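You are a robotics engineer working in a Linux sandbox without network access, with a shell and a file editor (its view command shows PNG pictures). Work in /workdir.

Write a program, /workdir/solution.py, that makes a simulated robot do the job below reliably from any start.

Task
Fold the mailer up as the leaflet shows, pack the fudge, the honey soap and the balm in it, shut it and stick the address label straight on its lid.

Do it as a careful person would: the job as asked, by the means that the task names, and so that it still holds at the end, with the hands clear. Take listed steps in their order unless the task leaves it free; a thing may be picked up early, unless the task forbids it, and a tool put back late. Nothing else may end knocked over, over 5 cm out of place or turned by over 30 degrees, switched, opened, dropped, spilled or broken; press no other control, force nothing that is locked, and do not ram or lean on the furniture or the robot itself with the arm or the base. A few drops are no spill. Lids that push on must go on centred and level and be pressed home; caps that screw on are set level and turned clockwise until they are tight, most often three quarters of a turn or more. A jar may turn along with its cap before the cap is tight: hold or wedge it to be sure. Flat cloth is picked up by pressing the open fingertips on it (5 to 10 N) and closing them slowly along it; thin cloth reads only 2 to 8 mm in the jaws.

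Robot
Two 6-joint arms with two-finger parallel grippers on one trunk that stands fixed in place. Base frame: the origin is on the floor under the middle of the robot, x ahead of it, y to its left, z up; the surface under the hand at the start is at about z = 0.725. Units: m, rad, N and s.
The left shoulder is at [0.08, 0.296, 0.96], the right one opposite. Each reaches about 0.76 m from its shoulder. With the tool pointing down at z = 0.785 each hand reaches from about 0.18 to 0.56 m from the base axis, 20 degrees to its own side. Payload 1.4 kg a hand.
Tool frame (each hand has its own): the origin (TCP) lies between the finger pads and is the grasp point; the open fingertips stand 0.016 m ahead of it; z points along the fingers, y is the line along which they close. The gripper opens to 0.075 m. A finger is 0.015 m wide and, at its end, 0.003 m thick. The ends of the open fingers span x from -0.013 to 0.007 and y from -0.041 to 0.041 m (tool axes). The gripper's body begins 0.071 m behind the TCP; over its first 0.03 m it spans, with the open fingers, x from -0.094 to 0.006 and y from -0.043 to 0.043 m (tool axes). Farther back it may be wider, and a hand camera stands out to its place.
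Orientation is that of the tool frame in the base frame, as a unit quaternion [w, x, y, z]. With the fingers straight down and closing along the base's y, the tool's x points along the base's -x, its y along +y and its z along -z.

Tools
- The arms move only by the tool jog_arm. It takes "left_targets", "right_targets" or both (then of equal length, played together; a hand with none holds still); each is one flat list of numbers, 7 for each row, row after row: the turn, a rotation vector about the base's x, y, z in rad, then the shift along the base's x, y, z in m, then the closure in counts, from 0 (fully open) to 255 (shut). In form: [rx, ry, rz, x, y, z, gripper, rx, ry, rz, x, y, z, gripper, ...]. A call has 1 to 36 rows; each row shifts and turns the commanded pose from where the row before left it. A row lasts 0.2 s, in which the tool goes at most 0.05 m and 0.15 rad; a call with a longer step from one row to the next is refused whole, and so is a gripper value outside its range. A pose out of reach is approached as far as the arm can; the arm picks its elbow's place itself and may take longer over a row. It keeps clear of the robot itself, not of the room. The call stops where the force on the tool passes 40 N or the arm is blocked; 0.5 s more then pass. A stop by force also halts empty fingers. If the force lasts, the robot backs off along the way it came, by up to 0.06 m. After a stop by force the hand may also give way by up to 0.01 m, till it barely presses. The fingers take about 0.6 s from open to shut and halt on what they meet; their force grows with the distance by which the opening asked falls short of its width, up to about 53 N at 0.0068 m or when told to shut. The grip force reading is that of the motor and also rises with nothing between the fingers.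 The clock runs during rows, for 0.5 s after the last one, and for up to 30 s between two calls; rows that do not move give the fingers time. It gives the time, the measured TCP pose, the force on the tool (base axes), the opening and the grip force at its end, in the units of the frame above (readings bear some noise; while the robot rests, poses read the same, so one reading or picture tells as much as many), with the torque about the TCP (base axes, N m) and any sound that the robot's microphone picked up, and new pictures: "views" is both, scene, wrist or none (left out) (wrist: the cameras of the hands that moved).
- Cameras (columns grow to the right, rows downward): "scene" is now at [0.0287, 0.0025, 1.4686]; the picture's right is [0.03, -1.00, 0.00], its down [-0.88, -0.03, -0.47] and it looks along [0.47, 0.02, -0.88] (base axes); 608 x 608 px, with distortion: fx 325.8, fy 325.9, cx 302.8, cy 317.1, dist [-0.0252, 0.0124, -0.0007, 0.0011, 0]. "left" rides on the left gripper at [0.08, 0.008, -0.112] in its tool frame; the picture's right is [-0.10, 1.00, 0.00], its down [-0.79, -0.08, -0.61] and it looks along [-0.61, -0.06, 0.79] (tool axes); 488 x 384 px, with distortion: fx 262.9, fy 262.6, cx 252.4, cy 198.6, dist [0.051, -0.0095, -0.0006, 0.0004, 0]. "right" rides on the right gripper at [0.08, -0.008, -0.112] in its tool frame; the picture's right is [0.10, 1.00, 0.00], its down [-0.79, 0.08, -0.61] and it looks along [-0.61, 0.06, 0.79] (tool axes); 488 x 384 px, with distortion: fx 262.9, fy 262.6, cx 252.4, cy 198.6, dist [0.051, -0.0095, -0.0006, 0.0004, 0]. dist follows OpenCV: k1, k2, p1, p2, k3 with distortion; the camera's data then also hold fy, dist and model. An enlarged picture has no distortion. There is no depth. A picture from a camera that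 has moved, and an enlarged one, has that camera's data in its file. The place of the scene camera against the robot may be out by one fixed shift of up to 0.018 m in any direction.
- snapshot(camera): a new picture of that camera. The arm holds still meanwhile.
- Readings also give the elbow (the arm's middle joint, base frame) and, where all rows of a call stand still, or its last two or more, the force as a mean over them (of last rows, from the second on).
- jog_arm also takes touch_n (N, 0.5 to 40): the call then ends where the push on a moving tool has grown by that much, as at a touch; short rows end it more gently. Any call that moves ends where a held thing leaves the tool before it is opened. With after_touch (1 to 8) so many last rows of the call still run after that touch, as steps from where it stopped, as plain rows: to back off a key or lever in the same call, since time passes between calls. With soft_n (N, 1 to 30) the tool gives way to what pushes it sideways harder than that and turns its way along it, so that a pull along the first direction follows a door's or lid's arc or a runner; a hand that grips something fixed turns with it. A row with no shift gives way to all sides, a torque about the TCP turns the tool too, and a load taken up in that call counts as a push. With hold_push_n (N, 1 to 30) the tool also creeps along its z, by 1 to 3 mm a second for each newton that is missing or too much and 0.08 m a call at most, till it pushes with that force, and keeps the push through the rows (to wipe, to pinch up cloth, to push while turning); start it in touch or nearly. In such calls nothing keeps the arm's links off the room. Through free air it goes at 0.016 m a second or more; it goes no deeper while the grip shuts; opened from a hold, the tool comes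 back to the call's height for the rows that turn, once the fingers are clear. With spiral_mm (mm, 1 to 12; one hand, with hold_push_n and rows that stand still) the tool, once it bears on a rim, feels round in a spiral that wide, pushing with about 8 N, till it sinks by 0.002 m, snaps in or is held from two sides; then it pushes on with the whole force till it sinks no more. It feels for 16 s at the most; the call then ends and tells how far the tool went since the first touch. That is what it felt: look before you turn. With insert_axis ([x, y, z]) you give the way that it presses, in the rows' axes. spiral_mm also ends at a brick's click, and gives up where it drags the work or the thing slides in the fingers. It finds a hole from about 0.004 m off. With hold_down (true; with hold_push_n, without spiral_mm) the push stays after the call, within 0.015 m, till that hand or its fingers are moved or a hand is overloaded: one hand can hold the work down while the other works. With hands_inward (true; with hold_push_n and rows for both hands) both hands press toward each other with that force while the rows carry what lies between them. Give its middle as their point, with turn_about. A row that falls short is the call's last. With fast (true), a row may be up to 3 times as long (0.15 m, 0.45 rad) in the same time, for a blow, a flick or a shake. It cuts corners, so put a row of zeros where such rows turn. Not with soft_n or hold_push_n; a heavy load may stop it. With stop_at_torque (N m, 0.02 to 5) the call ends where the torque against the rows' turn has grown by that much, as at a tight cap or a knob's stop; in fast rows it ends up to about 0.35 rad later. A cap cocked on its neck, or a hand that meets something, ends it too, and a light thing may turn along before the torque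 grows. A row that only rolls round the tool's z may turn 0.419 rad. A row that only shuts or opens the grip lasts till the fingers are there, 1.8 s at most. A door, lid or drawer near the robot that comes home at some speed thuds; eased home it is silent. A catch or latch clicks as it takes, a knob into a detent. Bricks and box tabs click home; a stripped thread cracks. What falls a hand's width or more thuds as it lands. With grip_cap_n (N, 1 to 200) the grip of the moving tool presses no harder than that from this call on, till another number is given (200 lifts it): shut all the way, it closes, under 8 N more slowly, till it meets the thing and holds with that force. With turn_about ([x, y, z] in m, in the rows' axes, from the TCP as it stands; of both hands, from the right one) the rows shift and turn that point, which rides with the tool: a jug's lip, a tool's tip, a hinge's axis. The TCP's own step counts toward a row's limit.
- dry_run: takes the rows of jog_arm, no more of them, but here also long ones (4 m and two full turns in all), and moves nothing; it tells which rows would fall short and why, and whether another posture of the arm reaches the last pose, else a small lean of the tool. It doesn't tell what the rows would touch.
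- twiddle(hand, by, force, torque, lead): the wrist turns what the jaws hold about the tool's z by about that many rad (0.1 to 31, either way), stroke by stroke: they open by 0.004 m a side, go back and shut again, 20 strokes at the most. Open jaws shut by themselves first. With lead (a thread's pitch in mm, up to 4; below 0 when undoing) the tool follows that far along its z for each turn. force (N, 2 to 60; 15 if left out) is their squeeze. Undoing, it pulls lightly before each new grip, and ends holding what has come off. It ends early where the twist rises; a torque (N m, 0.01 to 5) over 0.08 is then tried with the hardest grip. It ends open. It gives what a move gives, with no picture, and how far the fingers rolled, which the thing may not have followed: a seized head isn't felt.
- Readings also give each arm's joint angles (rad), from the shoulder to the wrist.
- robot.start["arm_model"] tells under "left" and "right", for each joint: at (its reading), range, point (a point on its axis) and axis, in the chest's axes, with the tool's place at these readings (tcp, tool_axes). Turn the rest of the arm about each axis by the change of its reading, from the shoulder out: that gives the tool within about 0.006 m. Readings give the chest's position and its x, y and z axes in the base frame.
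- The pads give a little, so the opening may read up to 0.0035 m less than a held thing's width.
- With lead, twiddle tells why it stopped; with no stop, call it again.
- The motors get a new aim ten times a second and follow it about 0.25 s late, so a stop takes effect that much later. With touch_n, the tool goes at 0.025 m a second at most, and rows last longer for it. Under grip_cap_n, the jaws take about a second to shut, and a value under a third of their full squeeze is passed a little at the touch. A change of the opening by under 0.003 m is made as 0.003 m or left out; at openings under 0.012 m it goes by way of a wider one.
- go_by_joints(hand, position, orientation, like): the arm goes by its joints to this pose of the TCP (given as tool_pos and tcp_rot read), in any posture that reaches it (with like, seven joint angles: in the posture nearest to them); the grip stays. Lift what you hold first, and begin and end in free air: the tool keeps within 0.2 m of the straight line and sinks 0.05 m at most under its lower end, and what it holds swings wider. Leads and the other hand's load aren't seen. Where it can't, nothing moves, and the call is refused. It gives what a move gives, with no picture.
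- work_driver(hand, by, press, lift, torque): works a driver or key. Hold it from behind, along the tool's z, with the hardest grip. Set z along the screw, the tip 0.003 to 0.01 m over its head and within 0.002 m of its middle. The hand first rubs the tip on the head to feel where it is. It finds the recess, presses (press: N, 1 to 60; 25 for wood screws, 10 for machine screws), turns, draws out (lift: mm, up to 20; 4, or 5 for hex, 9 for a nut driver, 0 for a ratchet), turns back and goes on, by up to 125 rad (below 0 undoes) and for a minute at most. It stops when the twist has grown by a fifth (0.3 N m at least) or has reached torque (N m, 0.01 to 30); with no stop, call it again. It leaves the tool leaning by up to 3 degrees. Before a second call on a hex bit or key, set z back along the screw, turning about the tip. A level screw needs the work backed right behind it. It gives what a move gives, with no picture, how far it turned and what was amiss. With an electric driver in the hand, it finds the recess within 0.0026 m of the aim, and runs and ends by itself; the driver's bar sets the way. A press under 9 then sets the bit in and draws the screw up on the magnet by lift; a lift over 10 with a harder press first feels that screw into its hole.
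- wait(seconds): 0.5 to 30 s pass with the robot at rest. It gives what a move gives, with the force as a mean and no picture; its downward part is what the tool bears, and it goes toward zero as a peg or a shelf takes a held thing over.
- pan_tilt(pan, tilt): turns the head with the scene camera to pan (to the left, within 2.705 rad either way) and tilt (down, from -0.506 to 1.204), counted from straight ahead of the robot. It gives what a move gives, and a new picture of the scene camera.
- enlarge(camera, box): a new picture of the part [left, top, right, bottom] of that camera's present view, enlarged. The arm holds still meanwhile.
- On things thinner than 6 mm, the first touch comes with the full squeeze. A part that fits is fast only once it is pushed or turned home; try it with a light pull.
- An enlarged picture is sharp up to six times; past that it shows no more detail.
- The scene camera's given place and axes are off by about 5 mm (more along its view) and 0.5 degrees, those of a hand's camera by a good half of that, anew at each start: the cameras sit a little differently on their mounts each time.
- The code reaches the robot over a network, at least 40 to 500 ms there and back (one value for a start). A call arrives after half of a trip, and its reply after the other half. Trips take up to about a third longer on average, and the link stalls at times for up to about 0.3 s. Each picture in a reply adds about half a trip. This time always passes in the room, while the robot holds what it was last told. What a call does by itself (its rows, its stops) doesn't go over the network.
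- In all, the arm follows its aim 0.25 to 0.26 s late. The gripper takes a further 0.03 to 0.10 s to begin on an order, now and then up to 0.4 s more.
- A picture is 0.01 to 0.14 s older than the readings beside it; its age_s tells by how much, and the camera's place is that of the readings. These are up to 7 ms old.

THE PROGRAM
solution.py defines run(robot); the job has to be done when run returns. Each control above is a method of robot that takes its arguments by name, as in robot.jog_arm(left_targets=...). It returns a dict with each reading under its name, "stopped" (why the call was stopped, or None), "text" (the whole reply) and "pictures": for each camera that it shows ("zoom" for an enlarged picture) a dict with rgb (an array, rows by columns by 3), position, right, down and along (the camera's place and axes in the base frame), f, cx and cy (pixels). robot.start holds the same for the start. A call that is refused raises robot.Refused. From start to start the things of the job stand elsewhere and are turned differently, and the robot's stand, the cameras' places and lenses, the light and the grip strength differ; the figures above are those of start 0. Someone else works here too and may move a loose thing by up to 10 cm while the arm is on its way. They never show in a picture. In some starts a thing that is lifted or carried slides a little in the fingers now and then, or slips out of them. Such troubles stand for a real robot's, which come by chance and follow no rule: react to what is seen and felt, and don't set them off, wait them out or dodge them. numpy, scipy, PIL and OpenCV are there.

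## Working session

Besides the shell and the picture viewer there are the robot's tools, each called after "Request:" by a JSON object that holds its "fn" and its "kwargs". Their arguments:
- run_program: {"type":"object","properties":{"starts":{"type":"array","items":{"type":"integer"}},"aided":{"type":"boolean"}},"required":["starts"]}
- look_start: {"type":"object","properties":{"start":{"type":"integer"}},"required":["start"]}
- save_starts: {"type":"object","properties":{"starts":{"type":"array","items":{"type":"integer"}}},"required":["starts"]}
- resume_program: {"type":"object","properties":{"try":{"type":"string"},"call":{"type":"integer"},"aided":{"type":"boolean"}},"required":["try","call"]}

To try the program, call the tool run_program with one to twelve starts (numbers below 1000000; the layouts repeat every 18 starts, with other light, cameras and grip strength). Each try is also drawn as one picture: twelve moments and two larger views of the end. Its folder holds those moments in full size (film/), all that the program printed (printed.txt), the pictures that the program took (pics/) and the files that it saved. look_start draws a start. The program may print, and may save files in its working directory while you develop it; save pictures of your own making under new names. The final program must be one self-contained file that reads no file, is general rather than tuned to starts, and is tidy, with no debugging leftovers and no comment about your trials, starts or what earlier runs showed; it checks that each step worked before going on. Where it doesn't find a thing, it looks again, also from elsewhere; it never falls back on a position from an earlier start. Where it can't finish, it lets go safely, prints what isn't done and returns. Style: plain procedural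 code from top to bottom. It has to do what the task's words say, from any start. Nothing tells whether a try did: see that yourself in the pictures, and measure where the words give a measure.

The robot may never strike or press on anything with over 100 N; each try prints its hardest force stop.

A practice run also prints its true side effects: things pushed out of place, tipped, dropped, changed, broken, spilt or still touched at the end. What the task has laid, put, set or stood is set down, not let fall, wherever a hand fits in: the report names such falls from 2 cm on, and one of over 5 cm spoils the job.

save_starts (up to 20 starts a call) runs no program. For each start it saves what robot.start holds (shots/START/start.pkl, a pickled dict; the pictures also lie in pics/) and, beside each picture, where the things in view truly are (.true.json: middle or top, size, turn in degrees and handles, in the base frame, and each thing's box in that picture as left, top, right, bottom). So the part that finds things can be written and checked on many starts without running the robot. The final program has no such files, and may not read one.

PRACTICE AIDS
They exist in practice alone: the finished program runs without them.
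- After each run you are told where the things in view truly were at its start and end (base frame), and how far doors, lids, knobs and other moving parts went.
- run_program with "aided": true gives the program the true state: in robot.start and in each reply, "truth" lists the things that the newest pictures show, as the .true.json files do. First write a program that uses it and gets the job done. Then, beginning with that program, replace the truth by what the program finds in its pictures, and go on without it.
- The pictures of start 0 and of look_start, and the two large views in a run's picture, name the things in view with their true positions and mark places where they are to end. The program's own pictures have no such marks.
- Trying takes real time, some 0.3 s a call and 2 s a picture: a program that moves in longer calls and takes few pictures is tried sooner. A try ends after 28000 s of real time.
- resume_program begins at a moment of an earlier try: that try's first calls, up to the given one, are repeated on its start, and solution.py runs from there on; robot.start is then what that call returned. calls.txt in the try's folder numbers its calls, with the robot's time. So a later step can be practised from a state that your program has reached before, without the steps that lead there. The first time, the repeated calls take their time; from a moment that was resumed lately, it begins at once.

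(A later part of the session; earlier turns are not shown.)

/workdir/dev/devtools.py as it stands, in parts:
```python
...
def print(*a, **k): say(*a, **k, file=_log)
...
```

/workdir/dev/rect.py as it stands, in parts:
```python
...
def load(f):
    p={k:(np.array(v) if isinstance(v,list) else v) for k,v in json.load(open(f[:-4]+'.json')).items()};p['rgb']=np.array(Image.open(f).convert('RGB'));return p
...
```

```bash
cd /workdir && cat src/80_shut.py src/90_label.py dev/devtools.py dev/build.py; ls dev; for f in y1 y4 y6; do echo "--- $f"; cut -c1-200 dev/$f.py; done
```

```text
def hold_by_rim(side):
    """Holds the mailer down by the top of a side wall, clear of the lid's way."""
    spot = from_side(side, (-10, SIGN[side] * 89, 68), -8, 52)
    travel({side: up(60, spot)}, 0.0)
    go(side, up(5, spot), settle=1)
    lead(side, up(5, spot), settle=1)
    bear_down(side, spot, 10)
    st("rim", side)  #D


def shut_lid(side):
    """One finger draws the lid forward; the other bends the tuck flap in, so that it goes down behind the front wall."""
    def outside(name, lid, tuck, r):
        return on_lid(name, (228.6 + r, SIGN[side] * 8, 0), back=90, lid=lid, tuck=tuck)

    def drawing(lid, lean, width=OPEN, back=31):
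        along = vec(-np.sin(np.radians(lean)), 0, np.cos(np.radians(lean)))
        p = outside("lid", lid, 0, -back) if lid > lean else outside("lid", lid, 0, 2) - (back + 2) * along
        return across(p, lean, side, 18) @ shift(0, -SIGN[side] * width / 2, 0), width

    def squeezing(lid, tuck):
        du, _, dw = outside("lid", lid, tuck, -31) - outside("tuck", lid, tuck, 28)
        return drawing(lid, np.degrees(np.arctan2(dw, du)), float(np.hypot(du, dw)))

    behind = drawing(S["angles"]["lid"] - 7, 15, back=20)[0]
    travel({side: up(70, behind)}, OPEN)
    go(side, behind, speed=100, settle=1)
    st("behind", side); photo("behind")  #D
    for state in ((0, 15, OPEN, 28), (15, 10), (28, 3), (40, -6), (48, -12), (48, -10, 62.0)):
        lead(side, *drawing(*state), settle=1)
        st(state, side)  #D
    for state in ((50, 80), (51, 92)):
        lead(side, *squeezing(*state), settle=1)
        st(state, side); print(opening(side))  #D
    ease_off(OTHER[side])
    for state in ((52, 103), (54, 114), (62, 116), (71, 112)):
        lead(side, *squeezing(*state), settle=1)
        st(state, side); print(opening(side))  #D
    photo("entered"); mark("entered")  #D
    for state in ((73, 18, 43.0), (76, 12, 48.0), (83, 8, 50.0), (90, 5, 50.0), (92, 5, 50.0)):
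        lead(side, *drawing(*state), settle=1)
        st(state, side)  #D
    photo("pressed"); mark("pressed")  #D
    pause(8)
    st("held", side)  #D
    ease_off(side)
    st("free", side)  #D


# ---------------------------------------------------------------- the label

def pinching(label, way, tilt, bent):
    """The fingers round the label's free end, tilted by one angle while that end is bent up by another."""
    swing, flip = way
    end = apply(turn(Y, bent, (-16, 0, 0)), (-42.5, 0, 0))
    return label @ shift(end) @ turn(Y, tilt) @ shift(12, 0, 0) @ turn(Z, swing) @ turn(X, 90 * flip) @ hand((0, 0, 0), 0, 90)


def lowest_tilt(label, way, rise):
    for tilt in range(15, 61, 5):
        G = pinching(label, way, tilt, 0)
        if min(leeway("right", T) for T in (G, up(rise, G), G @ shift(0, 0, -28))) > 4:
            return tilt
    return 200


def take_label(label, way, tilt):
    width = 2 * (12 * np.tan(np.radians(tilt)) + 6)
    G = pinching(label, way, tilt, 0)
    before = shift(-28 * label[:3, 0]) @ G
    travel({"right": up(50, before)}, width)
    go("right", before, G, speed=60, settle=1)
    lead("right", G, settle=1); lab("a")  #D
    go("right", *[(pinching(label, way, tilt, tilt * s), width * (1 - s)) for s in (0.25, 0.5, 0.75, 1)], settle=3, grip_cap_n=200); lab("b")
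    go("right", up(55, pinching(label, way, tilt, tilt)), speed=40, settle=1); lab("c")


def lay_label(spot, way, tilt):
    def holding(slope, height):
        return spot @ shift(42.5, 0, height) @ turn(Y, slope) @ shift(-58.5, 0, 0) @ turn(Y, -slope) @ shift(16, 0, 0) @ pinching(np.eye(4), way, tilt, tilt)

    droop = tilt + 7
    travel({"right": holding(droop, 20)}); lab("d")
    lead("right", holding(droop, 6), settle=1); lab("e")
    go("right", *[holding(s, 0) for s in np.linspace(droop, droop / 2, 3)], speed=25, settle=1); lab("f")
    go("right", *[holding(s, 0) for s in np.linspace(droop / 2, 1, 3)], speed=25, settle=1); lab("g")
    presser = spot @ hand((15, 5, 0), -60, 25)
    hold("left", presser, 8); lab("h")
    go("right", 8.0, settle=2); lab("i")
    go("right", shift(-25 * spot[:3, 0]) @ aim("right"), speed=20, settle=1); lab("j")
    go("right", up(60, shift(-10 * spot[:3, 0]) @ aim("right"))); park("right"); lab("k")
    ease_off("left"); park("left"); lab("l")


# ---------------------------------------------------------------- DEV ONLY
import pickle, base64, zlib
np.set_printoptions(precision=1, suppress=True, linewidth=220)
_log, say = open("log.txt", "w", buffering=1), print
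def print(*a, **k): say(*a, **k, file=_log)
class Counting:
    def __init__(self, robot, n): self.r, self.n, self.start, self.Refused, self.truth = robot, n, robot.start, robot.Refused, {}
    def __getattr__(self, name):
        def f(**kw):
            self.n += 1
            out = getattr(self.r, name)(**kw)
            if out.get("truth"): self.truth.update({t["name"]: t for t in out["truth"]}); self.fresh = {t["name"]: t for t in out["truth"]}
            if out.get("stopped"): print("   [stop]", self.n, str(out["stopped"])[:150])
            for k, v in out.items():
                if "out of reach" in k: print("   [SHORT]", self.n, k[:5], v[:150])
            if name in ("jog_arm", "wait"):
                for line in out["text"].split("\n"):
                    if not re.match(r"t:|left[_ ]|right[_ ]|chest|head pan|stops so far|stopped|truth|picture", line) and line.strip(): print("   [note]", self.n, line[:160])
            return out
        return f
def mark(name):
    st = {k: v for k, v in S.items() if k != "robot"}
    st["reply"] = {k: v for k, v in st["reply"].items() if k != "pictures"}
    st["overview"] = dict(st["overview"], rgb=np.zeros((608, 608, 0)), yellow=None)
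    pickle.dump((S["robot"].n, st), open(f"state_{name}.pkl", "wb"))
    print("MARK", name, "call", S["robot"].n, "t", S["reply"]["t"])
def restore(robot):
    n, st = pickle.loads(zlib.decompress(base64.b64decode(STATE)))
    S.clear(); S.update(st); S["robot"] = Counting(robot, n)
    S.setdefault("things", {}); S.setdefault("firm", set())
    for sd in SIDES: S[sd].setdefault("load", []); S[sd].setdefault("lost", False)
SHORT = {"front wall": "F", "back wall": "B", "lid": "L", "tuck flap": "T", "front ear": "fe", "back ear": "be", "outer wall": "o", "wall top": "t", "inner wall": "i", "lid wing": "w"}
def truth(tag="", look=True):
    if look:
        close_up(apply(S["box"], [(-130, -200, 0), (-130, 200, 0), (200, 200, 150), (200, -200, 150)]))
    out = []
    for n, t in sorted(getattr(S["robot"], "fresh", {}).items()):
        if "now" in t:
            n = n[7:]; pre = ""
            for sd in SIDES:
                if n.startswith(sd): pre = sd[0].upper(); n = n[len(sd) + 1:]
            if abs(t["now"]) > 0.6: out.append(f"{pre}{SHORT.get(n, n)}={t['now']:.0f}")
        elif n == "mailer": out.insert(0, f"box{[round(1e3 * c) for c in t['centre']]},{t['yaw']:.0f},{t['tilt']}")
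    print("T", S["robot"].n, tag, " ".join(out))
def rep(side, tag=""):
    B = inv(S["box"])
    print(" ", S["robot"].n, tag, side, "tip", (B @ tip(side))[:3, 3], "aim", (B @ aim(side))[:3, 3], "F", B[:3, :3] @ force(side), "w", round(opening(side), 1))

def show(tag=""):
    B = S["box"]
    print("  SEEN", tag, B[:2, 3], round(heading(B), 1), {k: round(v) for k, v in S["angles"].items() if abs(v) > 0.5})
def overlay(name, view=None):
    view = view or close_up(np.vstack([corners(n, S["box"], S["angles"]) for n in PANELS]), 12)
    im = view["rgb"].astype(np.uint8).copy()
    for n in PANELS:
        c = project(view, corners(n, S["box"], S["angles"])); k = len(c) // 2
        cv2.polylines(im, [np.round(c[k:] * 16).astype(np.int32)], True, (255, 0, 0), 1, cv2.LINE_AA, 4)
    cv2.imwrite(name + ".png", im[..., ::-1])
def photo(name, camera=None):
    v = snapshot(camera) if camera else close_up(apply(S["box"], [(-130, -170, 0), (-130, 170, 0), (120, 170, 150), (120, -170, 150)]))
    cv2.imwrite(name + ".png", v["rgb"].astype(np.uint8)[..., ::-1])
def side_hand(p, az, el, spin=0): return hand(p, -az, 0, -(90 - el)) @ turn(Z, spin)
def shove(name, to, yaw_to):
    snapshot("scene"); t = S["robot"].fresh[name]
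    p = vec(1e3 * t["centre"][0] + 21, 1e3 * t["centre"][1] - 1.5, TABLE + 4)
    yaw = wrap(t["yaw"], 180)
    pitch = next(a for a in (0, 10, 20, 30, 40) if posture("left", hand(p + 70 * Z, yaw, a)) is not None)
    G, D = hand(p, yaw, pitch), hand((*to, TABLE + 5), yaw_to, pitch)
    travel({"left": shift(0, 0, 70) @ G}, OPEN); go("left", G, 62.0, settle=1); go("left", 0.0, grip_cap_n=6)
    for _ in range(3): print("  grip", S["reply"]["t"], opening("left"), S["reply"]["left_gripper_force"]); pause(0.5)
    go("left", shift(0, 0, 35) @ G, shift(0, 0, 35) @ D, D, settle=1); print(opening("left"), S["reply"]["left_gripper_force"])
    go("left", 65.0, shift(0, 0, 70) @ D, grip_cap_n=200)
def st(t, *sides):
    B = inv(S["box"])
    print("  ", t, *[f"{s[0].upper()} {(B @ tip(s))[:3, 3]} aim{(B @ aim(s))[:3, 3]} F{B[:3, :3] @ force(s)}" for s in sides], end=" "); truth()
def wz(name, side, box=(190, 110, 310, 200)):
    im = S["robot"].enlarge(camera=side, box=list(box))["pictures"]["zoom"]["rgb"]
    cv2.imwrite(name + ".png", im[..., :3][..., ::-1])
def zoom(name, *pts, margin=10):
    v = close_up(apply(S["box"], pts), margin)
    cv2.imwrite(name + ".png", v["rgb"].astype(np.uint8)[..., ::-1])
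#!/usr/bin/env python3
"""build.py EXPERIMENT [RUN MARK]  -> solution.py"""
import os,sys,glob,pickle,zlib,base64
src=''.join(open(f).read() for f in sorted(glob.glob('/workdir/src/*.py')))
if sys.argv[1]=='final': open('/workdir/solution.py','w').write(''.join(l for l in src.splitlines(True) if not l.rstrip().endswith('#D')));sys.exit()
src+=open('/workdir/dev/devtools.py').read()
if len(sys.argv)>2:
    d=glob.glob(f'/workdir/runs/{sys.argv[2]}*')[0]
    b=open(f'{d}/state_{sys.argv[3]}.pkl','rb').read()
    src+='STATE=%r\n'%base64.b64encode(zlib.compress(b));print('resume',d.split('/')[-1],'call',pickle.loads(b)[0])
src+='V=%s\n'%os.environ.get('V','None')
src+=open(f'/workdir/dev/{sys.argv[1]}.py').read()
compile(src,'s','exec')
open('/workdir/solution.py','w').write(src)
build.py
cal1.pkl
cal1.py
cal2.py
cal3.py
devtools.py
e1.py
e2.py
genposes.py
geo1.py
keep_ears.py
keep_front.py
kin.py
layouts.py
lib0.py
m.py
o1.py
o2.py
o20.py
o21.py
o22.py
o23.py
o24.py
o25.py
o26.py
o27.py
o28.py
o29.py
o3.py
o30.py
o31.py
o4.py
o5.py
o6.py
o7.py
o8.py
o9.py
off.py
old_60_fold.py
p.sh
poses.py
probe_rows.pkl
q.sh
rect.py
s1.py
s2.py
vis0.py
x0.py
x1.py
x10.py
x11.py
x11b.py
x11c.py
x11d.py
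x11e.py
x11f.py
x12.py
x13.py
x2.py
x3.py
x4.py
x5.py
x6.py
x7.py
x8.py
x9.py
y1.py
y2.py
y3.py
y4.py
y5.py
y6.py
z1.py
--- y1
def run(robot):
    robot = Counting(robot, 0)
    begin(robot)
    for s in SIDES: calibrate(s)
    show(); truth(); mark("cal")
    drag(shift(345, -15, TABLE) @ turn(Z, 3), {s: hand((30, SIGN[s] * 125, CARD), 0) for s in SIDES})
    park(*SIDES)
    print(look_at_mailer()); show(); truth(); mark("p1")
    bend_wing(); mark("wing")
    lift_lid(); mark("lid")
    raise_back_wall(); mark("back")
    drag(shift(405, 10, TABLE), {s: hand((-5, SIGN[s] * 125, CARD), -SIGN[s] * 90, 14) for s in SIDES}); park(*SIDES)
    print(look_at_mailer()); show(); mark("p2")
    raise_front_wall(); mark("front")
--- y4
def goods():
    snapshot("scene"); S["goods"] = {}
    for n, k in (("fudge", "fudge"), ("soap", "honey soap"), ("balm", "balm")):
        t = S["robot"].fresh.get(k)
        if t:
            S["goods"][n] = shift(1e3 * np.array(t["centre"]) + (21, -1.5, 0)) @ turn(Z, t["yaw"])
            print("   ", n, (inv(S["box"]) @ S["goods"][n])[:3, 3], round(wrap(t["yaw"] - heading(S["box"]), 180)), t["tilt"], end="")
    print()
def run(robot):
    restore(robot)
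    S["firm"] = {n for n in PANELS if n not in ("lid", "tuck", "left wing", "right wing")}
    S["angles"].update({n: 90.0 for n in S["firm"] - {"floor"}})
    look_at_mailer(); show(); truth()
    goods()
    for name in GOODS:
        pack(name); park("left"); look_at_mailer(); goods(); photo(name)
    mark("packed")
    take_side_wall("left", 30); fold_tuck("right"); leave_handle("left"); goods()
    take_side_wall("left", 30, shift(385, 40, TABLE)); fold_wing("right"); leave_handle("left"); goods()
    take_side_wall("right", 30, shift(398, -20, TABLE)); fold_wing("left"); leave_handle("right"); goods(); photo("wings"); mark("wings")
    hold_by_rim("left")
    shut_lid("right")
    park(*SIDES); truth(); pause(10); truth(); mark("shut")
    photo("done")
--- y6
def lab(tag):
    v = close_up(apply(tip("right"), [(80, 80, 60), (-80, -80, 60), (80, -80, -20), (-80, 80, -20)]))
    cv2.imwrite(tag + ".png", v["rgb"].astype(np.uint8)[..., ::-1])
    photo(tag + "2", "right")
    t = S["robot"].fresh.get("address label")
    print(S["robot"].n, tag, tip("right")[:3, 3], force("right"), round(opening("right"), 1), t and [t[k] for k in ("centre", "yaw", "tilt", "foot_top_z")])
def run(robot):
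    restore(robot)
    S["angles"].update(lid=90.0, tuck=90.0); S["firm"] = set(PANELS)
    S["box"] = shift(398, -24, TABLE) @ turn(Z, -6); print(look_at_mailer()); show()
    L = shift(464 + 21, -337.5, 800) @ turn(Z, -33)
    spot = S["box"] @ shift(0, -18, 65.7)
    ways = [((b, f), lowest_tilt(L, (b, f), 55), lowest_tilt(spot, (b, f), 55)) for f in (1, -1) for b in range(-45, 61, 15)]
    print(ways)
    way, a, b = min(ways, key=lambda w: w[1] + w[2])
    take_label(L, way, a); mark("taken")
    lay_label(spot, way, b); mark("laid")
```

```bash
cd /workdir; cat dev/off.py; cat dev/p.sh; python dev/o24.py; ls runs | tail -30; cat dev/s1.py
```

```text
"""offline: exec this to get the source, arms of start 0 and clearance checks"""
import sys,pickle,json,glob
exec(''.join(open(f).read() for f in sorted(glob.glob('/workdir/src/*.py'))))
np.set_printoptions(precision=1, suppress=True, linewidth=220)
_st=pickle.load(open('/workdir/shots/0/start.pkl','rb'))
for _s in SIDES: S[_s]=read_arm(_st,_s)
def line(a,b,r,step=8):
    a,b=vec(*a),vec(*b);n=int(np.linalg.norm(b-a)/step)+2
    return [(*(a+(b-a)*t),r) for t in np.linspace(0,1,n)]
def hand_balls(w):
    out={}
    for nm,sg in(('fA',-1),('fB',1)):
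        P=[]
        for h in list(range(1,30,4))+list(range(30,75,6)):
            t=np.interp(h,[0,15,28,42,58,68],[3,5,8,13,19,24]);xb=np.interp(h,[0,20,40,60,70],[-4,-24,-42,-62,-95])
            for y in(1,t-1): P+=line((6,sg*(w/2+y),-h),(xb+1,sg*(w/2+y),-h),1,6)
        out[nm]=np.array(P)
    hw=max(43,w/2+24);P=[]
    for y in np.linspace(-43+12,43-12,6):P+=line((-88,y,-88),(-6,y,-88),12)
    for sg in(-1,1):P+=line((-93,sg*(hw-7),-78),(-1,sg*(hw-7),-78),7)
    out['plate']=np.array(P)
    out['motor']=np.array(line((-44,0,-110),(-44,0,-185),31)+line((-82,0,-105),(-82,0,-115),15))
    out['cam']=np.array(line((-15,0,-139),(86,0,-135),5)+[(86,0,-135,18)])
    return out
def balls(side,q,w):
    T,pts,ax=chain(S[side],q)
    out={k:np.c_[apply(T,v[:,:3]),v[:,3]] for k,v in hand_balls(w).items()}
    c=apply(T,(-44,0,-183));o=-ax[4]
    out['wrist']=np.array(line(c+30*o,c+62*o,35)+line(c+45*o,pts[3],38))
    out['fore']=np.array(line(pts[3],pts[2],40,15));out['upper']=np.array(line(pts[2],pts[1],42,15))
    return out
def poly_dist(P,poly):
    a=poly;b=np.roll(poly,-1,0);d=b-a
    t=np.clip(((P[:,None]-a)*d).sum(2)/((d*d).sum(1)+1e-9),0,1)
    dist=np.linalg.norm(P[:,None]-(a+t[...,None]*d),axis=2).min(1)
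    cross=((a[:,1]>P[:,None,1])!=(b[:,1]>P[:,None,1]))&(P[:,None,0]<a[:,0]+(P[:,None,1]-a[:,1])*d[:,0]/(d[:,1]+1e-9))
    return np.where(cross.sum(1)%2==1,0,dist)
MARG={'cam':15,'plate':9,'motor':15,'fA':17,'fB':17,'wrist':0,'fore':0}
def gaps(side,T,w,box,angles,skip=(),other=None,q0=None):
    q,e=solve(S[side],T,S[side]['at'] if q0 is None else q0)
    if e>1: return {'UNREACH':-e},q
    lo,hi=S[side]['range'].T;m=np.degrees(np.minimum(q-lo,hi-q))
    G={f'j{m.argmin()+1}':m.min()}
    B=balls(side,q,w)
    P=np.vstack([v for k,v in B.items() if k not in('upper',)]);names=np.array(sum([[k]*len(v) for k,v in B.items() if k!='upper'],[]))
    fing=(names=='fA')|(names=='fB')
    def put(tag,d):
        i=d.argmin();G[f'{names[i]}-{tag}']=d[i]
    put('table',P[:,2]-P[:,3]-TABLE+fing*15)
    put('robot',np.hypot(np.maximum(P[:,0]-151,0),np.maximum(np.abs(P[:,2]-827)-20,0))-P[:,3]-np.array([MARG[k] for k in names]))
    for nm in PANELS if angles is not None else ():
        L=apply(inv(box@panel_pose(nm,angles)),P[:,:3])
        d=np.hypot(poly_dist(L[:,:2],PANELS[nm][3]),np.maximum(np.abs(L[:,2]-1.5)-1.5,0))-P[:,3]
        put(nm,d+fing*(100 if nm in skip else 5))
    if other is not None:
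        os_=OTHER[side];key=other[0].tobytes()
        if key not in _oc:
            qo,_=solve(S[os_],other[0],S[os_]['at']);O=balls(os_,qo,other[1]);_oc[key]=(np.vstack(list(O.values())),sum([[k]*len(v) for k,v in O.items()],[]))
        O,on_=_oc[key]
        D=cdist(P[:,:3],O[:,:3])-P[:,None,3]-O[None,:,3];i,j=np.unravel_index(D.argmin(),D.shape)
        G[f'{names[i]}/{on_[j]}']=D[i,j]-OM
    return G,q
_oc={};OM=15
from scipy.spatial.distance import cdist
def report(side,T,w,box,angles,skip=(),other=None,margin=15,q0=None):
    G,q=gaps(side,T,w,box,angles,skip,other,q0)
    return ', '.join(f'{k} {v:.0f}' for i,(k,v) in enumerate(sorted(G.items(),key=lambda kv:kv[1])) if v<margin or i==0),q
#!/bin/bash
# print a run's log, short: p.sh LINES WIDTH [RUNGLOB]
d=$(ls -d /workdir/runs/${3:-}* | tail -1); cat $d/log.txt | cut -c1-${2:-210} | head -${1:-70}
0 mailer [406. -31.] 0.0 label [ 464. -336.] -33.0 fudge [550 192] 158  soap [380 367] -55 balm [502 295] 175
1 mailer [337.  -8.] -25.0 label [ 413. -265.] -17.0 fudge [491 413] 173  soap [326 395] 41 balm [422 311] -79
2 mailer [371. -30.] 20.0 label [ 325. -293.] -32.0 fudge [318 319] 156  soap [419 416] 41 balm [516 304] -77
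3 mailer [ 273. -121.] -7.0 label [ 340. -417.] -28.0 fudge [429 136] -81  soap [207 241] 128 balm [360 410] 176
4 mailer [419.  44.] -5.0 label [ 572. -241.] 29.0 fudge [510 509] 154  soap [605 284] 11 balm [405 397] 101
5 mailer [306. -28.] -30.0 label [ 359. -339.] -20.0 fudge [445 267] 16  soap [288 272] 141 balm [500 152] 79
6 mailer [248.  53.] -12.0 label [ 489. -233.] -26.0 fudge [497 289] -84  soap [257 349] 101 balm [320 455] 98
7 mailer [317. -15.] 2.0 label [ 557. -433.] 36.0 fudge [572 225] -130  soap [409 222] 0 balm [288 313] -154
8 mailer [393.  75.] -26.0 label [ 494. -265.] -31.0 fudge [512 471] -160  soap [350 381] -101 balm [550 348] 62
9 mailer [238. 126.] -17.0 label [ 390. -190.] -34.0 fudge [485 291] -143  soap [392 468] -57 balm [295 441] 144
10 mailer [356.  37.] 3.0 label [ 521. -294.] -21.0 fudge [516 345] 92  soap [426 271] 115 balm [246 252] 143
11 mailer [336. -63.] 9.0 label [ 537. -329.] 15.0 fudge [367 269] 179  soap [537 207] -98 balm [405 376] -27
12 mailer [326.  -1.] 9.0 label [ 389. -358.] 37.0 fudge [499 432] 77  soap [437 315] 29 balm [325 306] -103
13 mailer [360. -66.] 25.0 label [ 426. -395.] 14.0 fudge [376 374] -60  soap [568 225] 23 balm [228 334] 83
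14 mailer [ 449. -126.] 14.0 label [ 586. -429.] 15.0 fudge [533 338] -161  soap [599 113] -142 balm [445 208] 59
15 mailer [299.  44.] -16.0 label [ 301. -318.] 33.0 fudge [525 278] -86  soap [402 307] -36 balm [206 425] 22
16 mailer [351.  -7.] -25.0 label [ 371. -367.] 16.0 fudge [506 278] 34  soap [253 307] 83 balm [331 482] 98
17 mailer [371.  65.] -16.0 label [ 368. -361.] 2.0 fudge [630 260] 62  soap [499 432] 93 balm [287 353] 31
1 15 -60: 0----- -30: 2----- 0: 6--+-- 30: 5----- 45: 3----- 60: 1----- 75: 2--+-- 90: 0-----
1 30 -60: 4----- -30: 5----- 0: 9----+ 30: 9-+++- 45: 7--+++ 60: 5--+++ 75: 0----- 90: 0-----
1 45 -60: 5----- -30: 6----- 0:11----- 30:14+++-+ 45:11+++++ 60: 7+++++ 75: 0----- 90: 0-----
-1 15 -60: 4----- -30: 5+++-+ 0: 7-+++- 30: 1----- 45: 0----- 60: 0----- 75: 0----- 90: 0-----
-1 30 -60: 7----- -30:12+++-+ 0: 9+++++ 30: 5+++++ 45: 1--++- 60: 1--+-- 75: 2----- 90: 0-----
-1 45 -60: 8----- -30:14+++-+ 0:10+++++ 30: 6+++++ 45: 6+++++ 60: 5+++++ 75: 4-++++ 90: 0-----
074_start0
075_start0
076_start0
077_start0
078_start0
079_start0
080_start0
081_start0
082_start0
083_start0
084_start0
085_start0
086_start0
087_start0
088_start0
089_start0
090_start0
091_start0
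092_start0
093_start0
094_start10
094_start11
094_start3
094_start4
094_start5
094_start6
094_start7
094_start8
094_start9
095_start0
def small(v):
    return {k: (x.astype(np.uint8) if k == "rgb" else x) for k, x in v.items() if k != "yellow"}
def run(robot):
    robot = Counting(robot, 0)
    robot.truth.update({t["name"]: t for t in robot.start.get("truth", [])})
    begin(robot)
    out = {"overview": small(S["overview"])}
    for s in SIDES: calibrate(s)
    snapshot("scene")
    T = robot.truth; m = T["mailer"]
    F = S["box"] @ inv(shift(1e3 * m["centre"][0], 1e3 * m["centre"][1], TABLE) @ turn(Z, m["yaw"] + 90))
    print("seen-true", (S["box"][:2, 3] - 1e3 * np.array(m["centre"][:2])), round(heading(F), 1), "mounts", S["left"]["error"][9:12], S["right"]["error"][9:12])
    out["F"] = F
    for n in ("fudge", "honey soap", "balm", "address label"):
        if n not in T: print("no truth", n); continue
        P = F @ shift(1e3 * np.array(T[n]["centre"])) @ turn(Z, T[n]["yaw"])
        out[n] = P
        out[n + " zoom"] = small(close_up(apply(P, [(x, y, 0) for x in (-70, 70) for y in (-70, 70)]), 5))
        side = "right" if n == "address label" else "left"
        for far in (75,):
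            for yaw, pitch in itertools.product((heading(P) + 90 * (side == "right"), heading(P) + 180, 0), (30, 15, 0)):
                G = up(far, hand(P[:3, 3], yaw, pitch))
                if leeway(side, G) > 2:
                    travel({side: G}, OPEN); out[n + " wrist"] = small(snapshot(side)); break
    park(*SIDES)
    out["S"] = {k: v for k, v in S.items() if k not in ("robot", "reply", "overview")}
    out["truth"] = T
    pickle.dump(out, open("survey.pkl", "wb"))
```

View /workdir/start0/pics/000_scene.png

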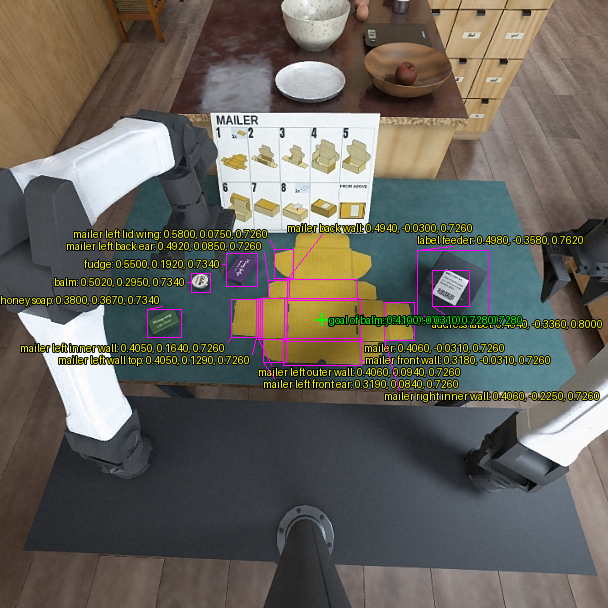

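```bash
cd /workdir && grep -h "\[stop\]\|\[SHORT\]" runs/*/log.txt runs/*/printed.txt 2>/dev/null | sed 's/^ *\[[a-zA-Z]*\] [0-9]* //' | sed 's/[0-9.]\+/N/g' | sort | uniq -c | sort -rn | head -20 | cut -c1-220; python - <<'E'
import json,glob
for n in (0,5,9):
    d=json.load(open(glob.glob(f'/workdir/shots/{n}/pics/*scene*.true.json')[0]))
    for t in (d if isinstance(d,list) else d.get('things',d)):
        if 'mailer ' not in t['name'] : print(n,{k:v for k,v in t.items() if k!='box'})
E
```

```text
     18 right row N (row N: the arm would meet the robot's body; short by N m and N rad)
     15 left  row N (row N: the arm would meet the robot's body; short by N m and N rad)
     14 stopped in row N (right hand): the force on the tool passed its limit at N N (the readings are from after the stop); the commanded pose is now the me
      8 stopped in row N (left hand): the force on the tool passed its limit at N N (the readings are from after the stop); the commanded pose is now the mea
      7 right row N (row N: the arm would meet the other arm; short by N m and N rad)
      4 stopped in row N (right hand): the held thing left the tool; the commanded pose is now the measured one
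      4 stopped in row N (right hand): the force on the tool passed its limit at N N (the readings are from after the stop); the commanded pose is now the m
      4 stopped in row N (left hand): the held thing left the tool; the commanded pose is now the measured one
      3 left  row N (row N: the arm would meet the other arm; short by N m and N rad)
      2 stopped in row N (right hand): the force on the tool changed by as much as was asked; the commanded pose now lies on the row's line, as far along as t
      2 stopped in row N (right hand): the force on the tool changed by as much as was asked; the commanded pose now lies on the row's line, as far along as 
      1 stopped in row N (left hand): the force on the tool passed its limit at N N (the readings are from after the stop); the commanded pose is now the me
      1 stopped (right hand): the force on the tool passed its limit at N N (the readings are from after the stop); the commanded pose is now the measured on
0 {'name': 'mailer', 'centre': [0.406, -0.031, 0.726], 'size': [0.186, 0.113, 0.003], 'yaw': -90.0, 'tilt': 0, 'foot_top_z': [0.725, 0.728]}
0 {'name': 'fudge', 'centre': [0.55, 0.192, 0.734], 'size': [0.09, 0.048, 0.018], 'yaw': 158.0, 'tilt': 0, 'foot_top_z': [0.725, 0.743]}
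0 {'name': 'honey soap', 'centre': [0.38, 0.367, 0.734], 'size': [0.07, 0.045, 0.018], 'yaw': -55.0, 'tilt': 0, 'foot_top_z': [0.725, 0.743]}
0 {'name': 'balm', 'centre': [0.502, 0.295, 0.734], 'size': [0.049, 0.049, 0.018], 'yaw': 175.0, 'tilt': 0, 'foot_top_z': [0.725, 0.743]}
0 {'name': 'address label', 'centre': [0.464, -0.336, 0.8], 'size': [0.06, 0.085, 0.0], 'yaw': -123.0, 'tilt': 0, 'foot_top_z': [0.799, 0.801]}
0 {'name': 'label feeder', 'centre': [0.498, -0.358, 0.762], 'size': [0.12, 0.118, 0.075], 'yaw': -123.0, 'tilt': 0, 'foot_top_z': [0.725, 0.8]}
5 {'name': 'mailer', 'centre': [0.306, -0.028, 0.726], 'size': [0.186, 0.113, 0.003], 'yaw': -120.0, 'tilt': 0, 'foot_top_z': [0.725, 0.728]}
5 {'name': 'fudge', 'centre': [0.445, 0.267, 0.734], 'size': [0.09, 0.048, 0.018], 'yaw': 16.0, 'tilt': 0, 'foot_top_z': [0.725, 0.743]}
5 {'name': 'honey soap', 'centre': [0.288, 0.272, 0.734], 'size': [0.07, 0.045, 0.018], 'yaw': 141.0, 'tilt': 0, 'foot_top_z': [0.725, 0.743]}
5 {'name': 'balm', 'centre': [0.5, 0.152, 0.734], 'size': [0.049, 0.049, 0.018], 'yaw': 79.0, 'tilt': 0, 'foot_top_z': [0.725, 0.743]}
5 {'name': 'address label', 'centre': [0.359, -0.339, 0.8], 'size': [0.06, 0.085, 0.0], 'yaw': -110.0, 'tilt': 0, 'foot_top_z': [0.799, 0.801]}
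9 {'name': 'mailer', 'centre': [0.238, 0.126, 0.726], 'size': [0.186, 0.113, 0.003], 'yaw': -107.0, 'tilt': 0, 'foot_top_z': [0.725, 0.728]}
9 {'name': 'fudge', 'centre': [0.485, 0.291, 0.734], 'size': [0.09, 0.048, 0.018], 'yaw': -143.0, 'tilt': 0, 'foot_top_z': [0.725, 0.743]}
9 {'name': 'honey soap', 'centre': [0.392, 0.468, 0.734], 'size': [0.07, 0.045, 0.018], 'yaw': -57.0, 'tilt': 0, 'foot_top_z': [0.725, 0.743]}
9 {'name': 'balm', 'centre': [0.295, 0.441, 0.734], 'size': [0.049, 0.049, 0.018], 'yaw': 144.0, 'tilt': 0, 'foot_top_z': [0.725, 0.743]}
9 {'name': 'address label', 'centre': [0.39, -0.19, 0.8], 'size': [0.06, 0.085, 0.0], 'yaw': -124.0, 'tilt': 0, 'foot_top_z': [0.799, 0.801]}
```

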